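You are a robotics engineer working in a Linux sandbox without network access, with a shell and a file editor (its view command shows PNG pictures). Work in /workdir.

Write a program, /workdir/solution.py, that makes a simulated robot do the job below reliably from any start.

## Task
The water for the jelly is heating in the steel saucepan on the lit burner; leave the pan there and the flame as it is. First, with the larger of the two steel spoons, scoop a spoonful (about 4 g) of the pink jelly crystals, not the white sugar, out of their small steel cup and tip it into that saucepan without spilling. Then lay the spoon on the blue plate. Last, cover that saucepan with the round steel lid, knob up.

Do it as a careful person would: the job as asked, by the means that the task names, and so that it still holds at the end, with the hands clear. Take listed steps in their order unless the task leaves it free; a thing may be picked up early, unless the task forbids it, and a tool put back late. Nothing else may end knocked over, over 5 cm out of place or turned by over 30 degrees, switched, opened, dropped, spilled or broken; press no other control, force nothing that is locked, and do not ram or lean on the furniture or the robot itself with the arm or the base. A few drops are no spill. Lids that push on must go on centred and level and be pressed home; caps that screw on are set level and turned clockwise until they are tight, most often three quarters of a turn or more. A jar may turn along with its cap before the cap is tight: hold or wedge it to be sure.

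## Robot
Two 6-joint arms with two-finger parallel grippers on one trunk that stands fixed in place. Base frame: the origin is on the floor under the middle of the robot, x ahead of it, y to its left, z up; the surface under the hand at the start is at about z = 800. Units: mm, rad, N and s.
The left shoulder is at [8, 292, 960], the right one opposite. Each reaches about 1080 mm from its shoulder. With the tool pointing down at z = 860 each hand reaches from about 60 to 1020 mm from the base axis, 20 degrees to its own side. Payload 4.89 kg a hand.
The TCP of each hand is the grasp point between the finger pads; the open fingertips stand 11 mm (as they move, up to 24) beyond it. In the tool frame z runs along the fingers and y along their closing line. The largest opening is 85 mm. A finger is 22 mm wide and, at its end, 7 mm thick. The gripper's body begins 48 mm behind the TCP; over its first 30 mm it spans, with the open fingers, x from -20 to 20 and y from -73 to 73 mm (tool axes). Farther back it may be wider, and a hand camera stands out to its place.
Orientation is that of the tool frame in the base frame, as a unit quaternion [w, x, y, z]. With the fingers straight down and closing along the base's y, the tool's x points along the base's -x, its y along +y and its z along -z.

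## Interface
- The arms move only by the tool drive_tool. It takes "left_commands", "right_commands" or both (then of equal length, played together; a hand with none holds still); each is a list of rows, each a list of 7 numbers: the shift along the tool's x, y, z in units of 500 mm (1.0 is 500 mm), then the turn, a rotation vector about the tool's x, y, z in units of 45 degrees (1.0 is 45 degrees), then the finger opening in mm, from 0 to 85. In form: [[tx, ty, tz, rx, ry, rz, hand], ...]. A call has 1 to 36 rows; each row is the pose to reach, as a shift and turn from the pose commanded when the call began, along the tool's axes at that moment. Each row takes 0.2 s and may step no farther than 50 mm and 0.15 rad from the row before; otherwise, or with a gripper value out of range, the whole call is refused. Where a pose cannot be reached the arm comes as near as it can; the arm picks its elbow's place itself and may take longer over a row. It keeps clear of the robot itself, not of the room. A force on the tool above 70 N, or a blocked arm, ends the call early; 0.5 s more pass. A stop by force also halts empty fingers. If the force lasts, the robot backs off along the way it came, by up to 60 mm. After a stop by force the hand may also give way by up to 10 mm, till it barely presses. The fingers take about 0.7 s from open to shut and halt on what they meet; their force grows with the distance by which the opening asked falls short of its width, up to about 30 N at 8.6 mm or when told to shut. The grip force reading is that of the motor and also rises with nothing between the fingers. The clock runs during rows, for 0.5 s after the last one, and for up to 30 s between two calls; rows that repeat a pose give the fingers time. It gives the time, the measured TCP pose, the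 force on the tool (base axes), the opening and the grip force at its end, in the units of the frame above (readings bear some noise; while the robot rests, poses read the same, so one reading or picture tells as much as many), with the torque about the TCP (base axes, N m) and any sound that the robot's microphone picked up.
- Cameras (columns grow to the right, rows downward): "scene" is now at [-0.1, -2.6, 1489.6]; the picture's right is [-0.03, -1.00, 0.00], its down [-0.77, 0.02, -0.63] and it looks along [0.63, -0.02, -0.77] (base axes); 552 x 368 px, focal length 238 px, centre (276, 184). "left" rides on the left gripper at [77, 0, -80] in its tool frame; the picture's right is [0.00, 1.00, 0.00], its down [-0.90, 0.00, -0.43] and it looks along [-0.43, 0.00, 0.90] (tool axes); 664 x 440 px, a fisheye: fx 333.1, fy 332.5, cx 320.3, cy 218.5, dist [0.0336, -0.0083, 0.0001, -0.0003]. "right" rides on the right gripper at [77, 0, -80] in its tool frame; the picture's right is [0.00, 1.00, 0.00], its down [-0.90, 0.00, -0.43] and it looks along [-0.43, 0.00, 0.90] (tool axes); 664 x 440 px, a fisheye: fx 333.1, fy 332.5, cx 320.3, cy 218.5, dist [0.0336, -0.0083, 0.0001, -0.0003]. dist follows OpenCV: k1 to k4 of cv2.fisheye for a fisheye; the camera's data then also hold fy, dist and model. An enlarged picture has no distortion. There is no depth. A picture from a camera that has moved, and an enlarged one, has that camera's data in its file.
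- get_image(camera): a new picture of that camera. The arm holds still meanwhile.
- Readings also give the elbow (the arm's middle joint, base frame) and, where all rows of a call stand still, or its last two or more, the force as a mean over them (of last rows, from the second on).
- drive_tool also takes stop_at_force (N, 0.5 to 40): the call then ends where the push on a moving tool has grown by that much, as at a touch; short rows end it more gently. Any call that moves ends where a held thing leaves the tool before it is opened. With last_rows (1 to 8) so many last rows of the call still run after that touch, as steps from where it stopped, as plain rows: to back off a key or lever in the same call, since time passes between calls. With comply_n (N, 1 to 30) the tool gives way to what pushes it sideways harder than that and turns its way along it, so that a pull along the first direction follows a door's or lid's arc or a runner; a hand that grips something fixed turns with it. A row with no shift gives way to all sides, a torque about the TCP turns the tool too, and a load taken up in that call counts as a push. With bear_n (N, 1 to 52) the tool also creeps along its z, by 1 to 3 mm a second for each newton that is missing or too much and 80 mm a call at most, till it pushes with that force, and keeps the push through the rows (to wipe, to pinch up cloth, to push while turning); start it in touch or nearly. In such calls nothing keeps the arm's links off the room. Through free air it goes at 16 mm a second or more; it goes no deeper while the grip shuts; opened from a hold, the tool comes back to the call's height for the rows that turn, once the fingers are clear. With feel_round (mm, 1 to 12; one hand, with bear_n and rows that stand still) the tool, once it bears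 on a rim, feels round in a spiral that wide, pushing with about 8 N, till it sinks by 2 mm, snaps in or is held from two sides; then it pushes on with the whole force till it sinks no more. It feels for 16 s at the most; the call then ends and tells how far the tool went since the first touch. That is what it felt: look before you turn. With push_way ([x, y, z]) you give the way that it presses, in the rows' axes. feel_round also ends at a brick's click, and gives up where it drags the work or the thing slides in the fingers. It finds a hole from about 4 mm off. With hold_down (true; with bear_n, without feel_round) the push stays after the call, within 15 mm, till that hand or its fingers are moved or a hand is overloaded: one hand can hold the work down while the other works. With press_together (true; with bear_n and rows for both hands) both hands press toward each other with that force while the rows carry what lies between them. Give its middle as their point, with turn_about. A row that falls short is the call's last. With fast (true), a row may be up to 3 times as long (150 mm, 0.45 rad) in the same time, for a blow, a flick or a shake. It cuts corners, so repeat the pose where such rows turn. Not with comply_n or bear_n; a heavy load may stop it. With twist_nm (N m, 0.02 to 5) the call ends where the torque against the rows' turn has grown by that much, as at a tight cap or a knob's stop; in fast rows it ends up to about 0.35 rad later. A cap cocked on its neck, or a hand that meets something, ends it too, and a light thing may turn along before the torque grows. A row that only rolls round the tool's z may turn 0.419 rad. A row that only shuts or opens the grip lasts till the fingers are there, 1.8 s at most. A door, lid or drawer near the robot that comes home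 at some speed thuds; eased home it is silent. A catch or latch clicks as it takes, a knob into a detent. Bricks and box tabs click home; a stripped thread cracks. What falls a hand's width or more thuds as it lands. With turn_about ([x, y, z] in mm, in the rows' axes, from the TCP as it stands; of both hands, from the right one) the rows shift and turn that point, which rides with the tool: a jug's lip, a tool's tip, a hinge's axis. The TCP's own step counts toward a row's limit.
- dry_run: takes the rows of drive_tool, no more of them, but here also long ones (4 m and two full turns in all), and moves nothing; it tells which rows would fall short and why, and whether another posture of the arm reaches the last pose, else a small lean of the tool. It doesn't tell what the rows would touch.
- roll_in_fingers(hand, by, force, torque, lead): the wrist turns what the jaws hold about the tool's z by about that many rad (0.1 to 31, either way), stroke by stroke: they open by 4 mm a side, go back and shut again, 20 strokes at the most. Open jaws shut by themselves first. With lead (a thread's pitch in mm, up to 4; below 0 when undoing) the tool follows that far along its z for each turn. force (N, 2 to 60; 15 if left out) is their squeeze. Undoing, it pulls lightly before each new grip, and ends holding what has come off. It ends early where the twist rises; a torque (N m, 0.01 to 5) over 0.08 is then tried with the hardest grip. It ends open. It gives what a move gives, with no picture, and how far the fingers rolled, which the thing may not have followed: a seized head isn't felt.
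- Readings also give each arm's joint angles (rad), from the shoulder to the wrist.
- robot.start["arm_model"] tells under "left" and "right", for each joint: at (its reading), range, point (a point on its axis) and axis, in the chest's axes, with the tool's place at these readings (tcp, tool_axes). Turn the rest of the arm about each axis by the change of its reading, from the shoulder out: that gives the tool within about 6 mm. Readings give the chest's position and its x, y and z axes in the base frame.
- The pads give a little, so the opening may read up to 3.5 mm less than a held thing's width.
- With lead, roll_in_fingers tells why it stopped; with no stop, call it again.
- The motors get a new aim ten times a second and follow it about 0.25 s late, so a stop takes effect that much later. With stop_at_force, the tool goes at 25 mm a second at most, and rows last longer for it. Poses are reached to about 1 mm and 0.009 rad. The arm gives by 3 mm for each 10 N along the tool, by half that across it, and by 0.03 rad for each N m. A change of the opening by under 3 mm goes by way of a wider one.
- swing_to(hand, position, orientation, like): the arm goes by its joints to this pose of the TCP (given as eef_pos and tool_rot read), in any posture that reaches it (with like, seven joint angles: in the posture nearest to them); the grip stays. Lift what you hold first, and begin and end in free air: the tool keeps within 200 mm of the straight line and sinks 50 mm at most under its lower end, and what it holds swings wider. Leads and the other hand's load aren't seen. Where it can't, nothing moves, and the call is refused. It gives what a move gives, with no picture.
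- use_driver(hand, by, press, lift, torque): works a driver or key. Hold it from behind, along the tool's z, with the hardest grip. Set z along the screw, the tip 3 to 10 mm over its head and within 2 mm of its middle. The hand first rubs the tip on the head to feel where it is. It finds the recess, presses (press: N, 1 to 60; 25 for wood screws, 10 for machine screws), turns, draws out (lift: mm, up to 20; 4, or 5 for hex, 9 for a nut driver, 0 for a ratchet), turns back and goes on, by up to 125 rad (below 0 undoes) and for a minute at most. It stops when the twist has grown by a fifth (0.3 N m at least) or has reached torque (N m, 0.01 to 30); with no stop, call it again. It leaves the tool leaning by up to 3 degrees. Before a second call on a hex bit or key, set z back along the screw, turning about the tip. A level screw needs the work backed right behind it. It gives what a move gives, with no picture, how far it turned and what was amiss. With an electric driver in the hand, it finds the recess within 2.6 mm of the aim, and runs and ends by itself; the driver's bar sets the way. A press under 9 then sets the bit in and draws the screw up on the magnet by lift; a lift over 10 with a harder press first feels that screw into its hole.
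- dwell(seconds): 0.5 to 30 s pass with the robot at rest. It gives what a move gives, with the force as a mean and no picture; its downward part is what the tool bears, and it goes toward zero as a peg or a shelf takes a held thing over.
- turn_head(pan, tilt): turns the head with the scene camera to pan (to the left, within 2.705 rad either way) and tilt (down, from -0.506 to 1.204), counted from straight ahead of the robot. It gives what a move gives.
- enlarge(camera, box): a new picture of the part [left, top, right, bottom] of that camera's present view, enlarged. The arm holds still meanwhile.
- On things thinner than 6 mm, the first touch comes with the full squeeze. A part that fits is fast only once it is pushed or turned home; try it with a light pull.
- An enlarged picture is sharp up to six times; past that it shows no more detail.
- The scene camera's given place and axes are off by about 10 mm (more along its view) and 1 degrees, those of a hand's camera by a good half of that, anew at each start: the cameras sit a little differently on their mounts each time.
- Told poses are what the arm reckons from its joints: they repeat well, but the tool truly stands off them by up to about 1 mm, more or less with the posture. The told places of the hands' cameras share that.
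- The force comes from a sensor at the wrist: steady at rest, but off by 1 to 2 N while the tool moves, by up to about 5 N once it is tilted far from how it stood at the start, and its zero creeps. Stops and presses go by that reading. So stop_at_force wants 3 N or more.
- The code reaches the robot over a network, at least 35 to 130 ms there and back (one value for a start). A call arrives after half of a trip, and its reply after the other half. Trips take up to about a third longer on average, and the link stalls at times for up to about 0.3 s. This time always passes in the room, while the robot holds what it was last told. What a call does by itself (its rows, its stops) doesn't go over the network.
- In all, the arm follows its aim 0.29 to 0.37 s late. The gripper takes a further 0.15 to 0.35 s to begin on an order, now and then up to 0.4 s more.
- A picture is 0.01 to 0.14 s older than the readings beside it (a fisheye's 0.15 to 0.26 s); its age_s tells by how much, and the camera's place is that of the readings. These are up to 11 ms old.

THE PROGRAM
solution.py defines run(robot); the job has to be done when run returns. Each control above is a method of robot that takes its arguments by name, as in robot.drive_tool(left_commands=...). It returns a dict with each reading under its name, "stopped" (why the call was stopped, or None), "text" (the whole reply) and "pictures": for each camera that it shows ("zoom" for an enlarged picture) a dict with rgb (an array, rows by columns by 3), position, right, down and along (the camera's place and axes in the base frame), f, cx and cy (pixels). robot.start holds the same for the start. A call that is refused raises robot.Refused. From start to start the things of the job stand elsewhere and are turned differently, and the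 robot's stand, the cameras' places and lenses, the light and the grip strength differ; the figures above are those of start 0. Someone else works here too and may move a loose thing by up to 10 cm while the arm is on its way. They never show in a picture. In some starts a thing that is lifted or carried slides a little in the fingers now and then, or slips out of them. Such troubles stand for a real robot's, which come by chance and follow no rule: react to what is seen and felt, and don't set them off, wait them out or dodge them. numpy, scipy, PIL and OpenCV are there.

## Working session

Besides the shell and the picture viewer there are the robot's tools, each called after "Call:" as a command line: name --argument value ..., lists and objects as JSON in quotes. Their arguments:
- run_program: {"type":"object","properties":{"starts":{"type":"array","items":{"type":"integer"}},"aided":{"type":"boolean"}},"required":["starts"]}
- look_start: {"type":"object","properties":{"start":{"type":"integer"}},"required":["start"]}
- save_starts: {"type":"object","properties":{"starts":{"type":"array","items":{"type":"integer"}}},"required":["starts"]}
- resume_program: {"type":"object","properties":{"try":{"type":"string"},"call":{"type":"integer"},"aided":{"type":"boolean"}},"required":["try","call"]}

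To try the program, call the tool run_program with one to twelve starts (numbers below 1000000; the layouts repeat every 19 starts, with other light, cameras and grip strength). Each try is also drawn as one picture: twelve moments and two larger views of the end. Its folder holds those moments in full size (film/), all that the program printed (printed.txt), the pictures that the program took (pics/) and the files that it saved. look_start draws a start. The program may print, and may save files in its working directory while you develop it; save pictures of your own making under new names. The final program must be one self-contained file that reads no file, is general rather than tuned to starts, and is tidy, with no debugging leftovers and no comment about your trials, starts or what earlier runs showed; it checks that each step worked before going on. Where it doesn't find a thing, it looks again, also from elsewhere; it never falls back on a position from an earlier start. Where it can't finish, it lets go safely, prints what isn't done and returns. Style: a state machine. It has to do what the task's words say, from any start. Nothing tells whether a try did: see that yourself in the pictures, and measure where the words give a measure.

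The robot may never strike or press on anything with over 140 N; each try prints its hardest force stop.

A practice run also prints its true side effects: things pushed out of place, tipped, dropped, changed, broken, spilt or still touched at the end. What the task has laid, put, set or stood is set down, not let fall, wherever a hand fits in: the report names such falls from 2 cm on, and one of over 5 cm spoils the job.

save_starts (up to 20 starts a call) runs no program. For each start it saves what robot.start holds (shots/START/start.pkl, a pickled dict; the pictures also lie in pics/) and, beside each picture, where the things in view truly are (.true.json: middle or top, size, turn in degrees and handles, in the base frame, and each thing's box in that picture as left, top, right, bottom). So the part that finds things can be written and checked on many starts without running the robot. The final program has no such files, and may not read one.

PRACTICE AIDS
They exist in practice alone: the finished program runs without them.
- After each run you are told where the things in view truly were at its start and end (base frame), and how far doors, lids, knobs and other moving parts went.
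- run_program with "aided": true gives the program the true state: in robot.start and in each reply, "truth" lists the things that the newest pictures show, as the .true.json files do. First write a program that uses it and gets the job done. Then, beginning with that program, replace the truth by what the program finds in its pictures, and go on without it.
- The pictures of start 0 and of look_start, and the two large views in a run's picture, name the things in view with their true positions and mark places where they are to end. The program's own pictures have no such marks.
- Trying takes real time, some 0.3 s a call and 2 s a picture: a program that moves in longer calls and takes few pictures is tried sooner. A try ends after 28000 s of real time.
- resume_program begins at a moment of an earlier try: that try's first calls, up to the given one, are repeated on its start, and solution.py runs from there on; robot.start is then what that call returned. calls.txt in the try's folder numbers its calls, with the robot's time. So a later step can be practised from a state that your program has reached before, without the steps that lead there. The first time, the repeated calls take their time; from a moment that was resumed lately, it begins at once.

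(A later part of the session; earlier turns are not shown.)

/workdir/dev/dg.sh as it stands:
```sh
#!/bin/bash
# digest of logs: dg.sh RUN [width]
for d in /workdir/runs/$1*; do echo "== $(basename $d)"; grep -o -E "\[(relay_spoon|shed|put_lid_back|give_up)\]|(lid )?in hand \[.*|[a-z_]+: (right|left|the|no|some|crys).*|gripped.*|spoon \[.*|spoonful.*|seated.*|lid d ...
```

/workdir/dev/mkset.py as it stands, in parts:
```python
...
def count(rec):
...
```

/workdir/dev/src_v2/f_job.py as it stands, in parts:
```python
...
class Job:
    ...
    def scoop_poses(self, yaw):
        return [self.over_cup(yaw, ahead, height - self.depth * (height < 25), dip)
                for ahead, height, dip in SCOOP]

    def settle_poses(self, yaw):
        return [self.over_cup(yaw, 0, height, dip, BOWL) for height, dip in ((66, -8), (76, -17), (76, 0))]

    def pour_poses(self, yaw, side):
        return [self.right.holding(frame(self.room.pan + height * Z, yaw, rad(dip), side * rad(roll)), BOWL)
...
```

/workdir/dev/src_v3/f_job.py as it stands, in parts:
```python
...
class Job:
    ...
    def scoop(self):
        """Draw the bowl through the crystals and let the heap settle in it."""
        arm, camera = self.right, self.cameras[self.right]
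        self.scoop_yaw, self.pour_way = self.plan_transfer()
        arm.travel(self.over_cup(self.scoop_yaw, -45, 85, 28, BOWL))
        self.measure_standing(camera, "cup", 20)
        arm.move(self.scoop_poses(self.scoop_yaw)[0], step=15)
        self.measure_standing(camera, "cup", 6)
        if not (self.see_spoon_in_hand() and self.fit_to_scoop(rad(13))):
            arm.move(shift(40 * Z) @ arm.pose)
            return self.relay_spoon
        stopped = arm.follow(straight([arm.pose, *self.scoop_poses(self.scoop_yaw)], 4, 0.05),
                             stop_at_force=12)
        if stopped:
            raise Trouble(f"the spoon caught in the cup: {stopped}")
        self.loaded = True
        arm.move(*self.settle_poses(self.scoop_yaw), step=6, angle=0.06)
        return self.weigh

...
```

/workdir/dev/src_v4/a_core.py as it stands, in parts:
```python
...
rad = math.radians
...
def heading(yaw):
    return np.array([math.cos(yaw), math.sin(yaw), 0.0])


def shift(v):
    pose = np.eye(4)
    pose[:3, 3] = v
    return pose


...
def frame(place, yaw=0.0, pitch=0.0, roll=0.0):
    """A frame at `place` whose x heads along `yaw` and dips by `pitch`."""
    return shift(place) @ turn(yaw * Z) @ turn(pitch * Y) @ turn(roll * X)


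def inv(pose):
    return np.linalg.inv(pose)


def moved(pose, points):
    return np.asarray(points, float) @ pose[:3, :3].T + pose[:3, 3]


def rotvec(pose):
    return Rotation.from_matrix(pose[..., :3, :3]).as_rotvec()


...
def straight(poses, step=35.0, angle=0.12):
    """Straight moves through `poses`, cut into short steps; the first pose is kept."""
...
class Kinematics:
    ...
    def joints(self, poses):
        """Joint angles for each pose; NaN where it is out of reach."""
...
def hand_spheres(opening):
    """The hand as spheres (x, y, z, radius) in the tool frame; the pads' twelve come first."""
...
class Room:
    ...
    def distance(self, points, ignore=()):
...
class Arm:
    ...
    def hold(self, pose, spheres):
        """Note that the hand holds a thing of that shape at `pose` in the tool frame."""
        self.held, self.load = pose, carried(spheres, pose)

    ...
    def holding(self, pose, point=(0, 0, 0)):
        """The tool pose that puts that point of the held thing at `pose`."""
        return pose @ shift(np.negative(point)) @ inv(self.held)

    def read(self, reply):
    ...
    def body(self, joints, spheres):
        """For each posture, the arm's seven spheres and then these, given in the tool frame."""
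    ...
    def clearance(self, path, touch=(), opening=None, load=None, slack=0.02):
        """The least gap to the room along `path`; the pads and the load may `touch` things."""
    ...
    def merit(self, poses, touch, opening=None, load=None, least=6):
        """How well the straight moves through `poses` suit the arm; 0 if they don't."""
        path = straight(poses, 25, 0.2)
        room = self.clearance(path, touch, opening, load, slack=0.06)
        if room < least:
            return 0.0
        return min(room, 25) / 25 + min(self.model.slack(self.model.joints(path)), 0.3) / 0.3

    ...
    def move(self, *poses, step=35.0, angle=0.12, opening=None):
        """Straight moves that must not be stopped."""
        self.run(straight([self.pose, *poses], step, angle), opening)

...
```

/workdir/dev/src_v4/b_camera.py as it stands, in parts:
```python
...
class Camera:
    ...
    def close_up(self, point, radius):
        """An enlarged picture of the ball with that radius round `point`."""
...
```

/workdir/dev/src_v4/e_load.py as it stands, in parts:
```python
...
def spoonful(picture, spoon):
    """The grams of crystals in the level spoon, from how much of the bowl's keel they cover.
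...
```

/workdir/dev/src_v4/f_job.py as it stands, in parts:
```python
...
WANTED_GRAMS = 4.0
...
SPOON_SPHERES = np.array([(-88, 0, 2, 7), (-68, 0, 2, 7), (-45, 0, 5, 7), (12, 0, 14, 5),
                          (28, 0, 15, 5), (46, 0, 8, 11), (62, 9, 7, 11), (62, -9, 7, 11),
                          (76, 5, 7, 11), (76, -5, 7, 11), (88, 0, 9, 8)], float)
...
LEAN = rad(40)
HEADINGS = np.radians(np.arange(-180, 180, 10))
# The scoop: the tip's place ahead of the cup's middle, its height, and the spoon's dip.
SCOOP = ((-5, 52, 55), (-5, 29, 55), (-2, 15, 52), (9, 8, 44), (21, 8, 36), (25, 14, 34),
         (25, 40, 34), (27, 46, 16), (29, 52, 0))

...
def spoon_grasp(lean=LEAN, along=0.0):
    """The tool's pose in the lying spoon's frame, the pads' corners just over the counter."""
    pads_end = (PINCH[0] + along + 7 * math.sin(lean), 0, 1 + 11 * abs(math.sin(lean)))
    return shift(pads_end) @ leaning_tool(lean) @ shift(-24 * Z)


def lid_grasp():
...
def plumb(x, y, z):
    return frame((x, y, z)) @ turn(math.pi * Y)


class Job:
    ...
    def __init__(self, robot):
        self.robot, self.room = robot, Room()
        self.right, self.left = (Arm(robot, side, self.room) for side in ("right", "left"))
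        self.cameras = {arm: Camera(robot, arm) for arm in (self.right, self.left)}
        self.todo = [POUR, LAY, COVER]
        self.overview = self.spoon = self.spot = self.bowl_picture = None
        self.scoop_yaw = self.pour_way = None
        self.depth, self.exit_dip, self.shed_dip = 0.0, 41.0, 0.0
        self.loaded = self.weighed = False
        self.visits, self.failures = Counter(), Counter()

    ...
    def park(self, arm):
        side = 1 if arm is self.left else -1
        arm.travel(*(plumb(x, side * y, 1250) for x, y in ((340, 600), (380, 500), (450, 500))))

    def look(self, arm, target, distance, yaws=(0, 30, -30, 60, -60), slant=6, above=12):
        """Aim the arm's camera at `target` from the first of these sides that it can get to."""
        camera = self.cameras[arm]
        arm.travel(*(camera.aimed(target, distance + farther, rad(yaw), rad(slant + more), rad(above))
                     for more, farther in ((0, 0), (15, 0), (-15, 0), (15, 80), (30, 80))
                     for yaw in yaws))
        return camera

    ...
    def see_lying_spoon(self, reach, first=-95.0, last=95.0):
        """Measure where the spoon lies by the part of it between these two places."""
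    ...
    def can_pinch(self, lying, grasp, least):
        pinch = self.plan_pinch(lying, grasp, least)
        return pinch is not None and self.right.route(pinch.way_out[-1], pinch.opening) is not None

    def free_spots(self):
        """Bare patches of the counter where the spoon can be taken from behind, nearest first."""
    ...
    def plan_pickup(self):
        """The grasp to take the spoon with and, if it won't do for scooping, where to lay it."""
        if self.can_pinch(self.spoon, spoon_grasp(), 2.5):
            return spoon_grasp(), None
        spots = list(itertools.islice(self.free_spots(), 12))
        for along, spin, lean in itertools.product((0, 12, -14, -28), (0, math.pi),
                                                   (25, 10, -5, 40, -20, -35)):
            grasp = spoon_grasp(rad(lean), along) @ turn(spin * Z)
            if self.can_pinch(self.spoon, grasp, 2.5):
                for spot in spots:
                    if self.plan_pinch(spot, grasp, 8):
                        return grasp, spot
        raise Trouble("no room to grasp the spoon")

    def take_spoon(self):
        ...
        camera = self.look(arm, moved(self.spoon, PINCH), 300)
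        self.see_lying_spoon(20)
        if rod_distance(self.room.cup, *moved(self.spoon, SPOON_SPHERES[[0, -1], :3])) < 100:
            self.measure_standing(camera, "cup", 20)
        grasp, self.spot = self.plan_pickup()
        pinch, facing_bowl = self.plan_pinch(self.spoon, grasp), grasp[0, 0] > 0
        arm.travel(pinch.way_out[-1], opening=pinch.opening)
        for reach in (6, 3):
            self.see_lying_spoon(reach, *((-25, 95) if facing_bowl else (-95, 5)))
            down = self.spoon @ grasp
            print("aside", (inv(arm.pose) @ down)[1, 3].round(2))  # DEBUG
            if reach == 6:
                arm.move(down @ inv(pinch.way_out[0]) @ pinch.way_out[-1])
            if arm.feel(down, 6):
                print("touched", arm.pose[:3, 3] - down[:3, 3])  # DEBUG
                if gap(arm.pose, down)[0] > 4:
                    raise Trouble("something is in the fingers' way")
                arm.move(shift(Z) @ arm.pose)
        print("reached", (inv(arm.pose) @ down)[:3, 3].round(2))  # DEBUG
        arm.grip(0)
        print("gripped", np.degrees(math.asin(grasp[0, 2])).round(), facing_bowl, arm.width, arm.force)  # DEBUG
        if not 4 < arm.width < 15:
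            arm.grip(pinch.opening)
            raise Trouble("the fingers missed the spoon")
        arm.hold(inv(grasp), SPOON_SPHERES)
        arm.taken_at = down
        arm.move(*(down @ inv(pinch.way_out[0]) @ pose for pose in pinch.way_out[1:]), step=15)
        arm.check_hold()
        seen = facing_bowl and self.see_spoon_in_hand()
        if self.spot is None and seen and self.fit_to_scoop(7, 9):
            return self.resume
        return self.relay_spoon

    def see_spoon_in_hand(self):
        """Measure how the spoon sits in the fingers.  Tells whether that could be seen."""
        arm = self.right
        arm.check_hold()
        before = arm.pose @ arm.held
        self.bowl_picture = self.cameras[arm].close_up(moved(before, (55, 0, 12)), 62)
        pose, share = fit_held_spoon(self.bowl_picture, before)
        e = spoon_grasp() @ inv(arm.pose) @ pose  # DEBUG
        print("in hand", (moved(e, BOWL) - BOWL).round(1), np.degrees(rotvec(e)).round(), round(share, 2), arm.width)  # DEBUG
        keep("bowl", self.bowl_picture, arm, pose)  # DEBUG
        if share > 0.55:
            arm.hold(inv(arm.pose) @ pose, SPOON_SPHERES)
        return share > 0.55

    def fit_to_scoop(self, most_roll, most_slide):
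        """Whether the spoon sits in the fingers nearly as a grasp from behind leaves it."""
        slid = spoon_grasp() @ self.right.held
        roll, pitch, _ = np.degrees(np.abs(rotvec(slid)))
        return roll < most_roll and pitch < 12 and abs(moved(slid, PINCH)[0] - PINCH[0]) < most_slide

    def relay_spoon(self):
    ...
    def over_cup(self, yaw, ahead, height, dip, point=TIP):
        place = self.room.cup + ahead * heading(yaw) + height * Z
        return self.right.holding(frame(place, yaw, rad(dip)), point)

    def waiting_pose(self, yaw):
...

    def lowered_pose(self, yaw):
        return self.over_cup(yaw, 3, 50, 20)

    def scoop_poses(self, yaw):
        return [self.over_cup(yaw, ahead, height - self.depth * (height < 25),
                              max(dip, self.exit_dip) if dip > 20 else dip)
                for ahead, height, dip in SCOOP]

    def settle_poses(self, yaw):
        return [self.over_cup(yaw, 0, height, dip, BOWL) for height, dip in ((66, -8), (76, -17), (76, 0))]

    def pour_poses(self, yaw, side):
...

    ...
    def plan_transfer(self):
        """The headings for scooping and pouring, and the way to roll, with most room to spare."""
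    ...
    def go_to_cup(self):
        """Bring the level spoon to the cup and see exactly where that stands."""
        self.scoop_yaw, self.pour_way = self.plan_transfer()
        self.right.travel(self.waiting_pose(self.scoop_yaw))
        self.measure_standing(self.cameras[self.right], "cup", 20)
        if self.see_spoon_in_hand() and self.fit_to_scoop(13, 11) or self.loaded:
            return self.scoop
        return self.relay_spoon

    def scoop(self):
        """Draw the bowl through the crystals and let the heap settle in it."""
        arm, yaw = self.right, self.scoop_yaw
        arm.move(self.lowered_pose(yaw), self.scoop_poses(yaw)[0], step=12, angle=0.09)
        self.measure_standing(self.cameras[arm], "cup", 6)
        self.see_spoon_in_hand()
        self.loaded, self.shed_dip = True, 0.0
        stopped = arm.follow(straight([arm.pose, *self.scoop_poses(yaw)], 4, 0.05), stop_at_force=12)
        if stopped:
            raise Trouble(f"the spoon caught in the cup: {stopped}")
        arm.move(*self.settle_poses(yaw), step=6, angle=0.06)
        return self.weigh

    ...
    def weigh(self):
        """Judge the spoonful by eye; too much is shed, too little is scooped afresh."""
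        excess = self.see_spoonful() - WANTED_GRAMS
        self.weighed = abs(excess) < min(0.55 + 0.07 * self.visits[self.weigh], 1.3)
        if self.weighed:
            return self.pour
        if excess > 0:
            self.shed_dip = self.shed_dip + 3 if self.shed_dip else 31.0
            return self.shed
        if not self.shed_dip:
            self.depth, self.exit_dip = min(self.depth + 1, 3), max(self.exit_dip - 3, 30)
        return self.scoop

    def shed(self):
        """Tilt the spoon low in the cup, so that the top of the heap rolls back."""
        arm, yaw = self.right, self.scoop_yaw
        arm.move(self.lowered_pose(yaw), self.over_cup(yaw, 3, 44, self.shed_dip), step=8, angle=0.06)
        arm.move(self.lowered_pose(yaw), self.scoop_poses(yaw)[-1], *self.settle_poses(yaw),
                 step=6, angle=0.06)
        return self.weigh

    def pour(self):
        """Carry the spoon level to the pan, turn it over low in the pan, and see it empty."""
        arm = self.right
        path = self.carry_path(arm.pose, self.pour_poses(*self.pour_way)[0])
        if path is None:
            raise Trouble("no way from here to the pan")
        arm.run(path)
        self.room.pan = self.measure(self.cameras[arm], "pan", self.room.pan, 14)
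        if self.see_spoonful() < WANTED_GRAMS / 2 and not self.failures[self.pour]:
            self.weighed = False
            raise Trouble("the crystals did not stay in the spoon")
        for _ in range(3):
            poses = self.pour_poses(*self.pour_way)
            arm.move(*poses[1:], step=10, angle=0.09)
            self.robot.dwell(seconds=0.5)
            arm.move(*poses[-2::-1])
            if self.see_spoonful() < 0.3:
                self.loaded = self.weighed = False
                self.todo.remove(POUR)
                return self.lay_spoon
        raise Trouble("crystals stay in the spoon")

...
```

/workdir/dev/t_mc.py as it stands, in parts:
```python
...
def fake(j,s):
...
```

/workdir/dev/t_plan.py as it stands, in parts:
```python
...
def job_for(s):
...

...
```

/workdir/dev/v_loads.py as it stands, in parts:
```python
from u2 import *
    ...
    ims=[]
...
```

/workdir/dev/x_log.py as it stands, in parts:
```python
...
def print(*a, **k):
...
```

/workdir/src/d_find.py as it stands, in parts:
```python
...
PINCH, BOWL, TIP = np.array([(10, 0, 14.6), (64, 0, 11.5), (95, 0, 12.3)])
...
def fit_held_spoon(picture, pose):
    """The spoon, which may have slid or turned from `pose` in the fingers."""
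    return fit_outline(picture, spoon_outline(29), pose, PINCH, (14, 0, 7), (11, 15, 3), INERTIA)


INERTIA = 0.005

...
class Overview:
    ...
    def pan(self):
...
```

```bash
cd /workdir && python3 - <<'EOF'
def rep(a,b,cnt=1):
    global s
    assert s.count(a)==cnt,(a,s.count(a)); s=s.replace(a,b)
s=open('src/d_find.py').read()
rep(''', INERTIA)


INERTIA = 0.005''',', 0.008)')
open('src/d_find.py','w').write(s)
s=open('src/f_job.py').read()
rep('''SCOOP = ((-5, 52, 55), (-5, 29, 55), (-2, 15, 52), (9, 8, 44), (21, 8, 36), (25, 14, 34),
         (25, 40, 34), (27, 46, 16), (29, 52, 0))''','''SCOOP = ((-5, 52, 55), (-5, 29, 55), (-2, 15, 52), (9, 8, 44), (21, 8, 40), (25, 14, 40),
         (25, 36, 40), (12, 42, 40))''')
rep('''    """The tool's pose in the lying spoon's frame, the pads' corners just over the counter."""
    pads_end = (PINCH[0] + along + 7 * math.sin(lean), 0, 1 + 11 * abs(math.sin(lean)))''',
'''    """The tool's pose in the lying spoon's frame, the pads' corners just over the counter.

    The neck is the best place: it has no taper and lies high, near the balance point.
    """
    pads_end = (PINCH[0] + 4 + along + 7 * math.sin(lean), 0, 1 + 11 * abs(math.sin(lean)))''')
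rep('''        self.overview = self.spoon = self.spot = self.bowl_picture = None
        self.scoop_yaw = self.pour_way = None
        self.depth, self.exit_dip, self.shed_dip = 0.0, 41.0, 0.0
''','''        self.overview = self.spoon = self.spot = self.grasp = self.bowl_picture = None
        self.scoop_yaw = self.pour_way = None
        self.aside, self.depth, self.shed_dip = 0.0, 0.0, 49.0
''')
rep('''        if self.can_pinch(self.spoon, spoon_grasp(), 2.5):
            return spoon_grasp(), None
        spots = list(itertools.islice(self.free_spots(), 12))
        for along, spin, lean in itertools.product((0, 12, -14, -28), (0, math.pi),''','''        for along in (0, -10):
            if self.can_pinch(self.spoon, spoon_grasp(LEAN, along), 2.5):
                return spoon_grasp(LEAN, along), None
        spots = list(itertools.islice(self.free_spots(), 12))
        for along, spin, lean in itertools.product((0, -11, -23, -37, -51), (0, math.pi),''')
rep('''            self.see_lying_spoon(reach, *((-25, 95) if facing_bowl else (-95, 5)))
            down = self.spoon @ grasp
''','''            self.see_lying_spoon(reach, *((-10, 95) if facing_bowl else (-95, 20)))
            down = self.spoon @ grasp @ shift(self.aside * Y)
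''')
rep('''        if not 4 < arm.width < 15:''','''        if not 3 < arm.width < 15:''')
rep('''        arm.taken_at = down
''','''        arm.taken_at, self.grasp = down, grasp
''')
rep('''        seen = facing_bowl and self.see_spoon_in_hand()
        if self.spot is None and seen and self.fit_to_scoop(7, 9):
            return self.resume
        return self.relay_spoon
''','''        if not (facing_bowl and self.see_spoon_in_hand()) or self.spot is not None:
            return self.relay_spoon
        if self.fit_to_scoop(min(6 + self.visits[self.take_spoon], 12), 8):
            return self.resume
        self.aside = np.clip(self.aside - 8 * rotvec(grasp @ arm.held)[0], -2, 2)
        return self.relay_spoon
''')
rep('''        e = spoon_grasp() @ inv(arm.pose) @ pose  # DEBUG
        print("in hand", (moved(e, BOWL) - BOWL).round(1)''','''        e = self.grasp @ inv(arm.pose) @ pose  # DEBUG
        print("in hand", (moved(e, PINCH) - PINCH).round(1)''')
rep('''        """Whether the spoon sits in the fingers nearly as a grasp from behind leaves it."""
        slid = spoon_grasp() @ self.right.held
        roll, pitch, _ = np.degrees(np.abs(rotvec(slid)))
        return roll < most_roll and pitch < 12 and abs(moved(slid, PINCH)[0] - PINCH[0]) < most_slide
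''','''        """Whether the spoon still sits in the fingers nearly as it was meant to."""
        slid = self.grasp @ self.right.held
        roll, pitch, _ = np.degrees(np.abs(rotvec(slid)))
        slide = np.linalg.norm(moved(slid, PINCH) - PINCH)
        return roll < most_roll and pitch < 12 and slide < most_slide
''')
rep('''        return [self.over_cup(yaw, ahead, height - self.depth * (height < 25),
                              max(dip, self.exit_dip) if dip > 20 else dip)
                for ahead, height, dip in SCOOP]

    def settle_poses(self, yaw):
        return [self.over_cup(yaw, 0, height, dip, BOWL) for height, dip in ((66, -8), (76, -17), (76, 0))]
''','''        return [self.over_cup(yaw, ahead, height - self.depth * (height < 25), dip)
                for ahead, height, dip in SCOOP]

    def settle_poses(self, yaw):
        return [self.lowered_pose(yaw), *(self.over_cup(yaw, 0, height, dip, BOWL)
                                          for height, dip in ((62, 0), (76, -17), (76, 0)))]
''')
rep('''        return self.over_cup(yaw, 3, 50, 20)''','''        return self.over_cup(yaw, 12, 50, 22)''')
rep('''        if self.see_spoon_in_hand() and self.fit_to_scoop(13, 11) or self.loaded:
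            return self.scoop
        return self.relay_spoon

    def scoop(self):
        """Draw the bowl through the crystals and let the heap settle in it."""''','''        if self.see_spoon_in_hand() and self.fit_to_scoop(14, 10) or self.loaded:
            return self.scoop
        self.spot = next(self.free_spots(), None)
        return self.relay_spoon

    def scoop(self):
        """Draw the bowl through the crystals."""''')
rep('''        self.loaded, self.shed_dip = True, 0.0
''','''        self.loaded = True
''')
a=s.index('        arm.move(*self.settle_poses(yaw), step=6, angle=0.06)\n        return self.weigh'); b=s.index('    def pour(self):')
s=s[:a]+'''        return self.shed

    def shed(self):
        """Tilt the spoon in the cup till the top of the heap rolls back; let the rest settle."""
        arm, yaw = self.right, self.scoop_yaw
        arm.move(self.over_cup(yaw, 10, 42, self.shed_dip), step=8, angle=0.04)
        arm.move(*self.settle_poses(yaw), step=8, angle=0.08)
        return self.weigh

    def see_spoonful(self):
        self.see_spoon_in_hand()
        grams = spoonful(self.bowl_picture, self.right.pose @ self.right.held)
        print("spoonful", round(grams, 2), self.depth, round(self.shed_dip, 1))  # DEBUG
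        return grams

    def weigh(self):
        """Judge the spoonful by eye; too much is shed, too little is scooped afresh."""
        excess = self.see_spoonful() - WANTED_GRAMS
        self.weighed = abs(excess) < min(0.5 + 0.1 * self.visits[self.weigh], 1.2)
        if self.weighed:
            return self.pour
        self.shed_dip += np.clip(1.2 * excess, -2, 2)
        if excess > 0:
            self.right.move(self.lowered_pose(self.scoop_yaw), step=12, angle=0.09)
            return self.shed
        self.depth = min(self.depth + 1, 3)
        return self.scoop

'''+s[b:]
open('src/f_job.py','w').write(s)
EOF
cat > dev/x_load.py <<'EOF'


class Lab(Job):
    def __init__(self, robot):
        super().__init__(robot)
        self.k, self.zones, self.data = 0, [], []
        self.rng = np.random.default_rng(int(robot.start['pictures']['scene']['rgb'].sum()) % 100000)

    def snap(self):
        arm = self.right
        return dict(self.bowl_picture.data, corr=self.cameras[arm].correction, spoon=arm.pose @ arm.held, tool=arm.pose)

    def weigh(self):
        import pickle
        arm, cam = self.right, self.cameras[self.right]
        yaw = self.scoop_yaw
        g = self.see_spoonful()
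        rec = dict(k=self.k, exit=self.shed_dip, depth=self.depth, first=self.snap(), shed=None, grams=g)
        cands = []
        for x in range(440, 640, 15):
            for y in range(-330, 330, 15):
                c = np.array([x, y, 800.])
                pts = c + np.outer([-50, 0, 50], heading(yaw))
                d = min(self.room.distance(pts + 5 * Z, ('counter',)).min(), x - (self.room.pan[0] - 490))
                if d > 42 and all(np.linalg.norm(((c - z) @ heading(yaw) / 150, (c - z) @ heading(yaw + math.pi / 2) / 75)) > 1 for z in self.zones):
                    cands.append((np.linalg.norm(c - self.room.cup), x, y))
        for _, x, y in sorted(cands):
            c = np.array([x, y, 800.])
            poses = [arm.holding(frame(c + a * heading(yaw) + h * Z, yaw, rad(d), rad(r)), TIP) for a, h, d, r in
                     ((50, 80, 0, 0), (50, 22, 8, 0), (48, 11, 30, 0), (-40, 10, 60, 0), (-46, 12, 66, -35), (-46, 16, 60, -60))]
            if arm.clearance(straight([arm.pose, *poses], 20, 0.1), ('counter',)) > 5: break
        else:
            arm.move(self.over_cup(yaw, 5, 45, 30), self.over_cup(yaw, 0, 42, 70), step=6, angle=0.08)
            arm.move(shift(60 * Z) @ arm.pose)
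            return None
        self.zones.append(c)
        arm.move(poses[0], step=20, angle=0.06); arm.move(*poses[1:3], step=10, angle=0.06); arm.move(*poses[3:], step=3, angle=0.06)
        arm.move(shift(60 * Z) @ arm.pose)
        self.loaded = False
        arm.move(poses[0])
        self.see_spoon_in_hand()
        rec['after'] = self.snap()
        self.data.append(rec); rec['zone'] = c; rec['yaw'] = yaw
        pickle.dump(self.data, open('loads.pkl', 'wb'))
        self.k += 1
        self.depth = min(3.0, self.depth + 1.5); self.shed_dip = float(self.rng.uniform(45, 51))
        return self.go_to_cup if self.k < 4 else None

    def work(self):
        import pickle
        super().work()
        try: self.park(self.right)
        except Trouble: pass
        arm, cam = self.left, self.cameras[self.left]
        for rec in self.data:
            self.look(arm, rec['zone'], 260, (0, 20, -20, -40), 6, 12)
            rec['count'] = dict(cam.close_up(rec['zone'], 95).data)
            pickle.dump(self.data, open('loads.pkl', 'wb'))


def run(robot):
    Lab(robot).work()
EOF
dev/build.sh dev/x_log.py dev/x_load.py; cat dev/t_mc.py
```

```text
1530 solution.py
from t_plan import *
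import builtins
def fake(j,s):
    for arm in (j.right,j.left):
        def follow(path,opening=None,arm=arm,**k):
            if opening is not None: arm.opening=opening
            arm.pose=path[-1]; arm.rows=getattr(arm,'rows',0)+len(path)
        arm.follow=follow
    class O:
        def clutter(self): return None
        def at(self,l,p): return np.zeros(len(p),bool)
    j.overview=O()
    if s in STARTS:
        o=Overview(Picture(views(s)['survey_r'],np.eye(4)),(230,-720),(840,400)); c=o.clutter()
        old=moved(j.spoon,SPOON_SPHERES[:,:3]); c&=rod_distance(o.grid+810*Z,old[0],old[-1])>55
        o.clutter=lambda: c; j.overview=o
def trial(s,rng,mover):
    j=job_for(s); fake(j,s); a=j.right; j.room.pan+=(*rng.normal(0,2,2),0)
    if mover:
        while True:
            d=rng.uniform(30,100)*heading(rng.uniform(0,6.3)); p=frame(j.spoon[:3,3]+d,yaw_of(j.spoon)+rng.uniform(-.5,.5))
            pts=carried(SPOON_SPHERES,p)
            if (j.room.distance(pts[:,:3],('counter',))-pts[:,3]).min()>8 and p[0,3]>j.room.pan[0]-440: j.spoon=p; break
    else: j.spoon=j.spoon@frame((*rng.normal(0,1,2),0),rng.normal(0,.01))
    a.pose=plumb(480,-160,1260); stage='look'; note=''; start=(j.spoon[:2,3].round(),round(np.degrees(yaw_of(j.spoon))))
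    try:
        for n in range(3):
            j.look(a,moved(j.spoon,PINCH),300); stage=f'plan{n}'
            t=time.time(); grasp,spot=j.plan_pickup(); p=j.plan_pinch(j.spoon,grasp); a.travel(p.way_out[-1],opening=p.opening)
            a.hold(inv(grasp),SPOON_SPHERES); a.opening=0; a.pose=p.way_out[-1]
            if spot is None: break
            stage='relay'; a.rows=0; a.travel(shift(45*Z)@a.holding(spot)); e=inv(j.spoon)@spot
            note+=f" relay(l{np.degrees(math.asin(grasp[0,2])):.0f}{'F'*int(grasp[0,0]<0)} d{np.linalg.norm(e[:3,3]):.0f} a{np.degrees(yaw_of(e)):.0f} r{a.rows} {time.time()-t:.0f}s)"
            a.let_go(); a.opening=24; a.pose=shift(15*Z)@a.pose; j.spoon=spot@frame((*rng.normal(0,1.5,2),0),rng.normal(0,.015)); stage='look2'
        else: raise Trouble('loop')
        return True,note,start
    except Trouble as e: return False,f'FAIL {stage} {e}'+note,start
if __name__=='__main__':
    rng=np.random.default_rng(int(sys.argv[1])); n=ok=rel=0
    for s in range(19):
        for k in range(int(sys.argv[2])):
            good,note,start=trial(s,rng,k>0); n+=1; ok+=good; rel+=bool(note)
            if not good or (note and len(sys.argv)>3): print(s,k,*start,note,flush=True)
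    print(ok,n,rel)
```

```bash
cd /workdir/dev && python3 - <<'EOF'
s=open('t_mc.py').read()
s=s.replace("arm.follow=follow\n","arm.follow=follow\n    j.room.arms['left']=j.left.body(j.left.model.joints(plumb(340,600,1250)),hand_spheres(85))[0]\n")
open('t_mc.py','w').write(s)
EOF
(timeout 550 python3 t_mc.py 1 1 v | tail -12) ; timeout 500 python3 t_mc.py 2 15 | tail -12
```

```text
1 0 [601. -65.] 26  relay(l25F d0 a-20 r4 0s)
11 0 [449.  41.] 172  relay(l25 d0 a-20 r4 0s)
19 19 2
6 11 [621. -17.] 7 FAIL plan0 no room to grasp the spoon
9 10 [ 399. -136.] 10 FAIL plan0 no room to grasp the spoon
13 1 [580.  75.] 160 FAIL plan0 no room to grasp the spoon
13 4 [581.  80.] 163 FAIL plan0 no room to grasp the spoon
14 9 [643.  62.] 108 FAIL plan0 no room to grasp the spoon
14 11 [652.   1.] 93 FAIL plan0 no room to grasp the spoon
14 13 [649.  51.] 79 FAIL plan0 no room to grasp the spoon
278 285 74
```

Call:
run_program --starts '[76,77,79,80,82]'

```text
start 76: the program ran to its end; ended at 113 s after 47 calls; force stops 0; side effects: spoon is still touched; picture: runs/022_start76/film.png
truly, at the start (base frame, mm): steel spoon middle [485.0, -45.0, 809.0], turned 3.0 degrees; steel cup of jelly crystals middle [496.0, 60.0, 821.0], turned 147.0 degrees; steel saucepan middle [797.0, 6.0, 970.0], turned 175.0 degrees; side plate middle [467.0, -272.0, 810.0], turned -16.0 degrees; saucepan lid middle [493.0, 371.0, 816.0], turned -9.0 degrees
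truly, at the end (base frame, mm): steel spoon middle [358.0, -599.0, 1237.0], turned -180.0 degrees; steel cup of jelly crystals middle [496.0, 60.0, 821.0], turned 147.0 degrees; steel saucepan middle [797.0, 6.0, 970.0], turned 175.0 degrees; side plate middle [467.0, -272.0, 810.0], turned -16.0 degrees; saucepan lid middle [493.0, 371.0, 816.0], turned -9.0 degrees
truly, parts that move: left burner knob turns from 0 (shut) to 140 (open) degrees: 90 at the start, 90 to 90 on the way, 90 at the end; right burner knob turns from 0 (shut) to 140 (open) degrees: 0 at the start, 0 to 0 on the way, 0 at the end; right crockery cupboard door turns from 0 (shut) to 108 (open) degrees: 0 at the start, 0 to 0 on the way, 0 at the end
Not done: tip the crystals into the pan; lay the spoon on the plate; cover the pan

start 77: the program ran to its end; ended at 126 s after 70 calls; force stops 0; side effects: none; picture: runs/022_start77/film.png
truly, at the start (base frame, mm): steel spoon middle [601.0, -66.0, 809.0], turned 26.0 degrees; steel cup of jelly crystals middle [649.0, 79.0, 821.0], turned 169.0 degrees; steel saucepan middle [847.0, 6.0, 970.0], turned 175.0 degrees; side plate middle [575.0, -282.0, 810.0], turned 145.0 degrees; saucepan lid middle [528.0, 299.0, 816.0], turned -44.0 degrees; right burner knob middle [729.0, -352.0, 856.0], turned to 0.0 degrees (shut 0.0, open 140.0)
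truly, at the end (base frame, mm): steel spoon middle [601.0, -66.0, 809.0], turned 5.0 degrees; steel cup of jelly crystals middle [649.0, 79.0, 821.0], turned 169.0 degrees; steel saucepan middle [847.0, 6.0, 970.0], turned 175.0 degrees; side plate middle [575.0, -282.0, 810.0], turned 145.0 degrees; saucepan lid middle [528.0, 299.0, 816.0], turned -44.0 degrees
truly, parts that move: right burner knob turns from 0 (shut) to 140 (open) degrees: 0 at the start, 0 to 0 on the way, 0 at the end; left burner knob turns from 0 (shut) to 140 (open) degrees: 90 at the start, 90 to 90 on the way, 90 at the end; right crockery cupboard door turns from 0 (shut) to 108 (open) degrees: 0 at the start, 0 to 0 on the way, 0 at the end
go_to_cup: no way from the cup to the pan
go_to_cup: no way from the cup to the pan
go_to_cup: no way from the cup to the pan
go_to_cup: no way from the cup to the pan
go_to_cup: no way from the cup to the pan
go_to_cup: no way from the cup to the pan
Not done: tip the crystals into the pan; lay the spoon on the plate; cover the pan

start 79: the program crashed; ended at 466 s after 188 calls; force stops 0; side effects: spilled 12 ml or g; measuring spoon was pushed out of place; something was spilt; picture: runs/022_start79/film.png
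truly, at the start (base frame, mm): steel spoon middle [491.0, -31.0, 809.0], turned 15.0 degrees; steel cup of jelly crystals middle [466.0, 97.0, 821.0], turned 178.0 degrees; steel saucepan middle [747.0, 6.0, 970.0], turned 175.0 degrees; side plate middle [424.0, -254.0, 810.0], turned -41.0 degrees; saucepan lid middle [465.0, 424.0, 816.0], turned 54.0 degrees; left burner knob middle [629.0, 3.0, 856.0], turned to 90.0 degrees (shut 0.0, open 140.0); right burner knob middle [629.0, -352.0, 856.0], turned to 0.0 degrees (shut 0.0, open 140.0)
truly, at the end (base frame, mm): steel spoon middle [526.0, -629.0, 812.0], turned 90.0 degrees; steel cup of jelly crystals middle [466.0, 97.0, 821.0], turned 178.0 degrees; steel saucepan middle [747.0, 6.0, 970.0], turned 175.0 degrees; side plate middle [424.0, -254.0, 810.0], turned -41.0 degrees; saucepan lid middle [465.0, 424.0, 816.0], turned 54.0 degrees; left burner knob middle [629.0, 3.0, 856.0], turned to 90.0 degrees (shut 0.0, open 140.0); pan support middle [808.0, 4.0, 901.0], turned -90.0 degrees; burner head middle [808.0, 4.0, 884.0], turned -90.0 degrees; drip tray middle [808.0, 4.0, 884.0], turned -90.0 degrees; gas stove middle [805.0, -188.0, 845.0], turned -90.0 degrees; right burner knob middle [629.0, -352.0, 856.0], turned to 0.0 degrees (shut 0.0, open 140.0); round cake mould middle [695.0, 315.0, 829.0], turned -90.0 degrees; pan support middle [806.0, -351.0, 901.0], turned -90.0 degrees; burner head middle [806.0, -351.0, 884.0], turned -90.0 degrees; drip tray middle [806.0, -351.0, 884.0], turned -90.0 degrees
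truly, parts that move: left burner knob turns from 0 (shut) to 140 (open) degrees: 90 at the start, 90 to 90 on the way, 90 at the end; right burner knob turns from 0 (shut) to 140 (open) degrees: 0 at the start, 0 to 0 on the way, 0 at the end; right crockery cupboard door turns from 0 (shut) to 108 (open) degrees: 0 at the start, 0 to 0 on the way, 0 at the end
take_spoon: the spoon is not where it was
go_to_cup: right arm: what it held has slipped out
Not done: tip the crystals into the pan; lay the spoon on the plate; cover the pan
Traceback (most recent call last):
  File "solution.py", line 1530, in run
    Lab(robot).work()
    ~~~~~~~~~~~~~~~^^
  File "solution.py", line 1524, in work
    self.look(arm, rec['zone'], 260, (0, 20, -20, -40), 6, 12)
    ~~~~~~~~~^^^^^^^^^^^^^^^^^^^^^^^^^^^^^^^^^^^^^^^^^^^^^^^^^
  File "solution.py", line 928, in look
    arm.travel(*(camera.aimed(target, distance + farther, rad(yaw), rad(slant + more), rad(above))
    ~~~~~~~~~~^^^^^^^^^^^^^^^^^^^^^^^^^^^^^^^^^^^^^^^^^^^^^^^^^^^^^^^^^^^^^^^^^^^^^^^^^^^^^^^^^^^^
  File "solution.py", line 395, in travel
    return self.run(path)
           ~~~~~~~~^^^^^^
  File "solution.py", line 347, in run
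    stopped = self.follow(path, opening)
  File "solution.py", line 334, in follow
    raise Trouble(f"{self.side} arm: what it held has slipped out")
<run_path>.Trouble: left arm: what it held has slipped out

start 80: the program ran to its end; ended at 298 s after 125 calls; force stops 0; side effects: spilled 11 ml or g; spoon is still touched; something was spilt; picture: runs/022_start80/film.png
truly, at the start (base frame, mm): steel spoon middle [557.0, -11.0, 809.0], turned -32.0 degrees; steel cup of jelly crystals middle [573.0, 217.0, 821.0], turned -103.0 degrees; steel saucepan middle [797.0, 56.0, 970.0], turned 175.0 degrees; side plate middle [499.0, -240.0, 810.0], turned -79.0 degrees; saucepan lid middle [518.0, 388.0, 816.0], turned -108.0 degrees; left burner knob middle [679.0, 53.0, 856.0], turned to 90.0 degrees (shut 0.0, open 140.0); right burner knob middle [679.0, -302.0, 856.0], turned to 0.0 degrees (shut 0.0, open 140.0)
truly, at the end (base frame, mm): steel spoon middle [355.0, -601.0, 1235.0], turned 180.0 degrees; steel cup of jelly crystals middle [573.0, 217.0, 821.0], turned -103.0 degrees; steel saucepan middle [797.0, 56.0, 970.0], turned 175.0 degrees; side plate middle [499.0, -240.0, 810.0], turned -79.0 degrees; saucepan lid middle [518.0, 388.0, 816.0], turned -108.0 degrees; left burner knob middle [679.0, 53.0, 856.0], turned to 90.0 degrees (shut 0.0, open 140.0); pan support middle [858.0, 54.0, 901.0], turned -90.0 degrees; burner head middle [858.0, 54.0, 884.0], turned -90.0 degrees; drip tray middle [858.0, 54.0, 884.0], turned -90.0 degrees; round cake mould middle [745.0, 365.0, 829.0], turned -90.0 degrees; gas stove middle [855.0, -138.0, 845.0], turned -90.0 degrees; right burner knob middle [679.0, -302.0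, 856.0], turned to 0.0 degrees (shut 0.0, open 140.0)
truly, parts that move: left burner knob turns from 0 (shut) to 140 (open) degrees: 90 at the start, 90 to 90 on the way, 90 at the end; right burner knob turns from 0 (shut) to 140 (open) degrees: 0 at the start, 0 to 0 on the way, 0 at the end; right crockery cupboard door turns from 0 (shut) to 108 (open) degrees: 0 at the start, 0 to 0 on the way, 0 at the end
Not done: tip the crystals into the pan; lay the spoon on the plate; cover the pan

start 82: the program ran to its end; ended at 116 s after 61 calls; force stops 0; side effects: spoon is still touched; picture: runs/022_start82/film.png
truly, at the start (base frame, mm): steel spoon middle [636.0, 19.0, 809.0], turned -2.0 degrees; steel cup of jelly crystals middle [462.0, 103.0, 821.0], turned -129.0 degrees; steel saucepan middle [847.0, 6.0, 970.0], turned 175.0 degrees; side plate middle [619.0, -133.0, 810.0], turned 94.0 degrees; saucepan lid middle [515.0, 364.0, 816.0], turned 91.0 degrees
truly, at the end (base frame, mm): steel spoon middle [355.0, -600.0, 1239.0], turned -179.0 degrees; steel cup of jelly crystals middle [462.0, 103.0, 821.0], turned -129.0 degrees; steel saucepan middle [847.0, 6.0, 970.0], turned 175.0 degrees; side plate middle [619.0, -133.0, 810.0], turned 94.0 degrees; saucepan lid middle [515.0, 364.0, 816.0], turned 91.0 degrees
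truly, parts that move: left burner knob turns from 0 (shut) to 140 (open) degrees: 90 at the start, 90 to 90 on the way, 90 at the end; right burner knob turns from 0 (shut) to 140 (open) degrees: 0 at the start, 0 to 0 on the way, 0 at the end; right crockery cupboard door turns from 0 (shut) to 108 (open) degrees: 0 at the start, 0 to 0 on the way, 0 at the end
go_to_cup: no way from the cup to the pan
go_to_cup: no way from the cup to the pan
go_to_cup: no way from the cup to the pan
go_to_cup: no way from the cup to the pan
go_to_cup: no way from the cup to the pan
go_to_cup: no way from the cup to the pan
give_up: right arm: no clear way
Not done: tip the crystals into the pan; lay the spoon on the plate; cover the pan
```

```bash
cd /workdir; dev/dg.sh 022 1300; cat runs/022_start76/log.txt | tail -8 | cut -c1-140; cd dev; python3 mkset.py 022_start80 022_start79
```

```text
== 022_start76
S(487,-45,3)|S(488,-45,2)|S(489,-45,3)|G(40 True 6.8)|H-1[4 -1 -0]6.8|H-2[4 1 -1]6.5|H-2[7 1 -1]6.5|[shed]|H-0[9 9 -4]6.1|= 4.99 0.0 49.0
== 022_start77
S(601,-66,26)|S(601,-67,26)|S(601,-66,26)|G(25 False 6.5)|[relay_spoon]|S(602,-66,6)|S(604,-65,6)|S(604,-65,5)|G(40 True 6.5)|H-0[1 -2 -0]6.5|go_to_cup: no way from the cup to the pan|[give_up]
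== 022_start79
S(490,-32,15)|S(492,-32,15)|S(481,-30,11)|take_spoon: the spoon is not where it was|S(414,5,21)|S(415,7,20)|G(40 True 6.5)|H-0[-5 -1 -1]6.5|go_to_cup: SLIP|S(374,3,16)|S(375,2,16)|S(375,3,16)|G(25 True 6.5)|H0[1 1 -1]6.5|[relay_spoon]|S(423,-22,17)|S(425,-22,17)|S(424,-22,17)|G(40 True 6.5)|H0[7 -0 -1]6.5|H1[-0 4 1]6.5|H-0[-1 8 1]6.5|[shed]|H0[-0 8 0]6.5|= 3.24 0.0 49.0|H-1[-0 15 -0]5.9|H-1[-2 16 1]5.9|[relay_spoon]|S(422,-24,17)|S(424,-24,17)|G(40 True 6.5)|H0[11 1 -1]6.5|H2[2 1 -0]6.8|H1[3 1 -0]6.8|[shed]|H3[2 3 -0]6.8|= 3.03 1.5 48.9|H3[-1 3 -0]6.8|H3[-3 4 0]6.8|H2[4 3 -1]6.8|[shed]|H3[5 4 -1]6.8|= 2.86 3.0 49.8|H3[5 7 -1]6.8|H2[2 8 -1]6.8|H1[3 11 -1]6.5|[shed]|H1[2 14 -2]6.5|= 3.56 3.0 46.3|H1[2 16 -2]6.5
== 022_start80
S(556,-12,-30)|S(557,-13,-31)|S(557,-12,-31)|G(40 True 6.4)|H-0[9 -0 -1]6.4|[relay_spoon]|S(556,-14,-29)|S(556,-15,-29)|S(557,-15,-30)|G(40 True 6.4)|H-0[5 -1 -2]6.4|H-1[1 -0 -0]6.4|H-2[4 0 -0]6.4|[shed]|H-1[3 -1 -1]6.4|= 3.25 0.0 49.0|H-1[0 -1 0]6.4|H-1[0 -0 -0]6.4|[shed]|H-0[-2 -1 0]6.4|= 1.85 1.5 50.9|H-1[-4 -1 1]6.4|H-1[1 -1 0]6.4|H-1[5 -1 -1]6.4|[shed]|H-0[0 -0 -0]6.4|= 3.53 3.0 46.1|H-0[-1 -1 -0]6.4|H-0[-2 -0 0]6.4|H-1[2 -0 -0]6.4|[shed]|H0[6 -2 -1]6.4|= 2.55 3.0 49.3|H-0[2 -2 -0]6.4
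== 022_start82
S(635,18,-2)|S(637,18,-2)|G(40 True 6.4)|H-1[5 -1 -1]6.4|go_to_cup: no way from the cup to the pan|[give_up]|give_up: no clear way
in hand [-1.2  0.   0.9] [ 4. -1. -0.] 0.93 6.8
[resume] [go_to_cup] measure cup 0.8 [497.5  60.5 841.5] [-0.   0.9  0. ] 0.1
in hand [-2.  -0.2  2.3] [ 4.  1. -1.] 0.89 6.5
[scoop] measure cup 0.84 [497.   60.2 841.5] [-0.5 -0.3  0. ] 0.11
in hand [-2.3 -0.2  2.3] [ 7.  1. -1.] 0.82 6.5
[shed] [weigh] in hand [-0.4  0.2 -2.6] [ 9.  9. -4.] 0.79 6.1
spoonful 4.99 0.0 49.0
Not done: tip the crystals into the pan; lay the spoon on the plate; cover the pan
022_start80 one=6.7 59(d0.0 e49 sh0.79 r3) 35(d1.5 e51 sh0.84 r-2) 69(d3.0 e46 sh0.78 r0) 42(d3.0 e49 sh0.77 r6) sum 205
022_start79 one=7.4 52(d0.0 e49 sh0.85 r-0) 40(d1.5 e49 sh0.80 r3) sum 92
```

View /workdir/runs/022_start79/film.png

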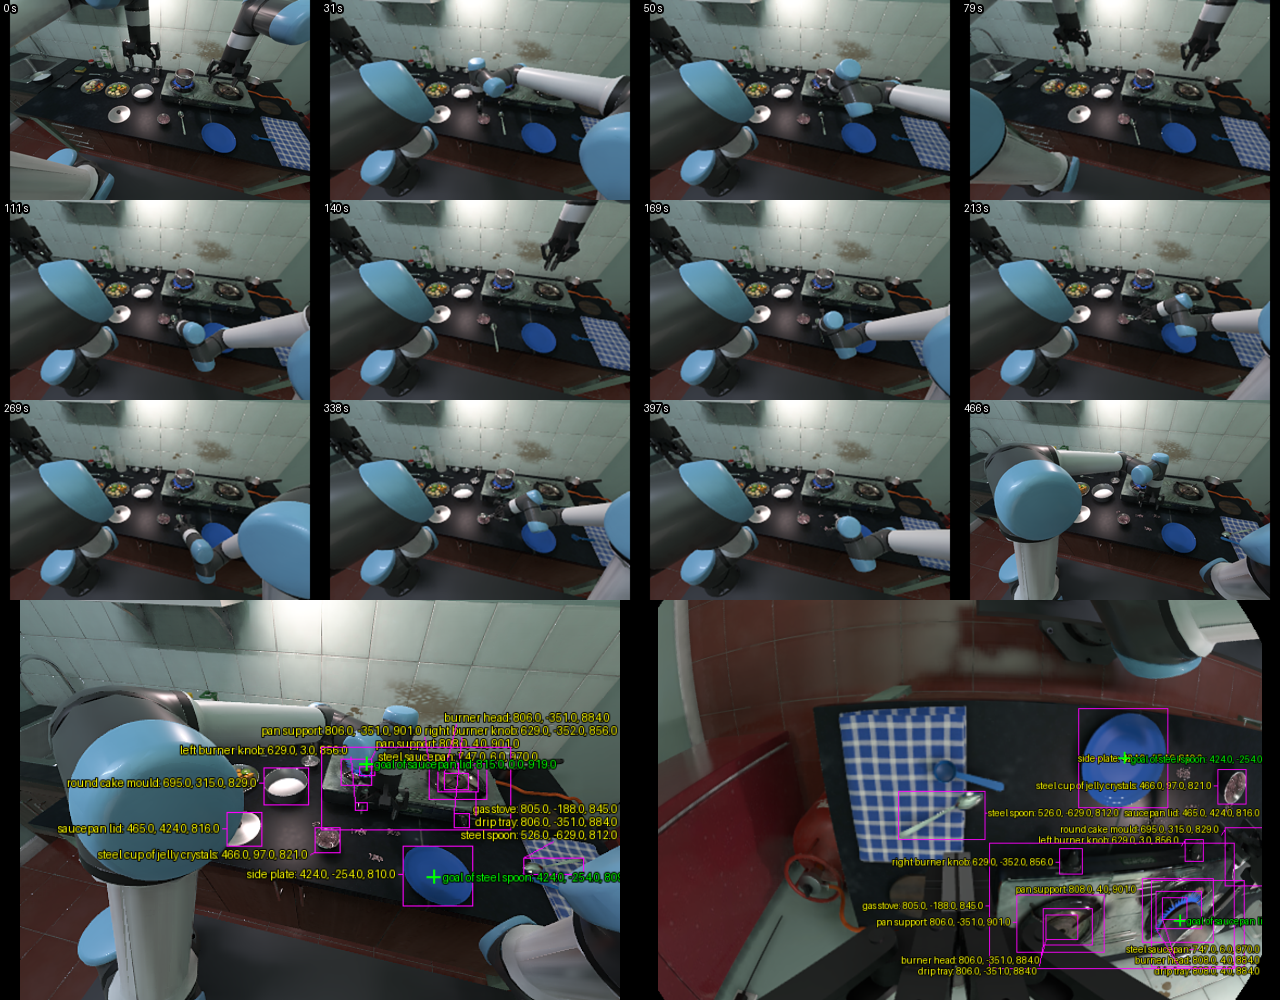

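```bash
cd /workdir && grep -h -o "in hand.*\|gripped.*\|\[[a-z_]*\]" runs/022_start79/log.txt | tr -s ' ' | sed 's/in hand //; s/gripped.*/GRIP/' | paste -sd' ' | cut -c300-2200; cd dev; cat > t_tr.py <<'EOF'
from t_mc import *
for along in (0,-10,-23):
  out=[]
  for s in range(19):
    j=job_for(s); fake(j,s); a=j.right; a.opening=0; a.hold(inv(spoon_grasp(LEAN,along)),SPOON_SPHERES)
    sc=[(a.merit([j.waiting_pose(y),j.lowered_pose(y),*j.scoop_poses(y),*j.settle_poses(y)],("cup","counter")),y) for y in HEADINGS]
    po=[(a.merit(j.pour_poses(y,sd),("pan",)),y,sd) for y in HEADINGS for sd in (1,-1)]
    try: y,(p,sd)=j.plan_transfer(); r=f'{np.degrees(y):.0f}>{np.degrees(p):.0f}{"+-"[sd<0]}'
    except Trouble: r='FAIL'
    out.append(f"{s}:{j.room.pan[0]:.0f} {sum(m>0 for m,_ in sc)}/{sum(m[0]>0 for m in po)} {max(po)[0]:.1f} {r}")
  print(along,' | '.join(out))
EOF
python3 t_tr.py
```

```text
-0. -1.] 0.89 6.5 [resume] [go_to_cup] [ 1.1 0.2 -1.8] [-0. 4. 1.] 0.89 6.5 [scoop] [-0.1 0. -5.4] [-1. 8. 1.] 0.83 6.5 [shed] [weigh] [ 0.9 0. -4.7] [-0. 8. 0.] 0.87 6.5 [-1.7 -0.1 -8.1] [-0. 15. -0.] 0.9 5.9 [go_to_cup] [-1.2 -0.1 -8.6] [-2. 16. 1.] 0.78 5.9 [relay_spoon] [take_spoon] GRIP [ 0. -0.2 3.5] [11. 1. -1.] 0.8 6.5 [resume] [go_to_cup] [2.1 0.5 0.4] [ 2. 1. -0.] 0.84 6.8 [scoop] [ 1.5 0.6 -0.7] [ 3. 1. -0.] 0.89 6.8 [shed] [weigh] [ 3.9 0.7 -1.3] [ 2. 3. -0.] 0.82 6.8 [ 3.6 0.7 -0.4] [-1. 3. -0.] 0.95 6.8 [go_to_cup] [ 3.2 0.7 -1.5] [-3. 4. 0.] 0.9 6.8 [scoop] [ 2.9 0.6 -1.2] [ 4. 3. -1.] 0.88 6.8 [shed] [weigh] [3.9 0.5 0.2] [ 5. 4. -1.] 0.82 6.8 [3.4 0.7 0. ] [ 5. 7. -1.] 0.93 6.8 [go_to_cup] [ 2.8 0.6 -2.3] [ 2. 8. -1.] 0.82 6.8 [scoop] [ 1.5 0.9 -4.2] [ 3. 11. -1.] 0.87 6.5 [shed] [weigh] [ 1.4 1.4 -5. ] [ 2. 14. -2.] 0.84 6.5 [ 1. 1.3 -4.5] [ 2. 16. -2.] 0.88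 6.5
0 0:866 19/4 1.9 90>90- | 1:916 5/2 1.6 0>0+ | 2:866 17/4 1.9 90>90- | 3:816 11/5 1.9 90>90- | 4:866 12/4 1.9 90>90- | 5:866 9/4 1.9 60>90- | 6:916 13/2 1.6 80>80- | 7:866 10/4 1.9 90>90- | 8:866 8/4 1.9 90>90- | 9:816 16/5 1.9 80>90- | 10:816 10/5 1.9 90>90- | 11:816 11/5 1.9 90>90- | 12:866 16/4 1.9 90>90- | 13:866 13/4 1.9 90>90- | 14:866 13/4 1.9 90>90- | 15:866 14/3 1.9 90>90- | 16:816 6/5 1.9 90>90- | 17:866 13/4 1.9 90>90- | 18:866 8/4 1.9 90>90-
-10 0:866 17/4 2.0 90>90- | 1:916 5/2 2.0 50>80- | 2:866 17/4 2.0 90>90- | 3:816 10/5 2.0 90>90- | 4:866 13/4 2.0 80>80- | 5:866 11/4 2.0 60>80- | 6:916 12/2 2.0 80>80- | 7:866 9/4 2.0 90>90- | 8:866 8/4 2.0 90>90- | 9:816 15/4 2.0 80>80- | 10:816 9/4 2.0 90>90- | 11:816 12/5 2.0 90>90- | 12:866 16/4 2.0 90>90- | 13:866 14/4 2.0 90>90- | 14:866 12/4 2.0 90>90- | 15:866 13/3 2.0 90>90- | 16:816 7/5 2.0 90>90- | 17:866 11/4 2.0 90>90- | 18:866 8/4 2.0 90>90-
-23 0:866 15/5 2.0 90>90- | 1:916 7/3 2.0 50>80- | 2:866 17/5 2.0 90>90- | 3:816 10/6 2.0 90>90- | 4:866 12/5 2.0 80>80- | 5:866 11/5 2.0 60>80- | 6:916 11/3 2.0 80>80- | 7:866 8/5 2.0 90>90- | 8:866 7/5 2.0 90>90- | 9:816 12/5 2.0 80>80- | 10:816 9/5 2.0 90>90- | 11:816 10/6 2.0 100>100- | 12:866 15/5 2.0 90>90- | 13:866 14/5 2.0 80>80- | 14:866 10/5 2.0 90>90- | 15:866 11/4 2.0 90>90- | 16:816 7/6 2.0 100>100- | 17:866 9/5 2.0 90>90- | 18:866 8/5 2.0 90>90-
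```

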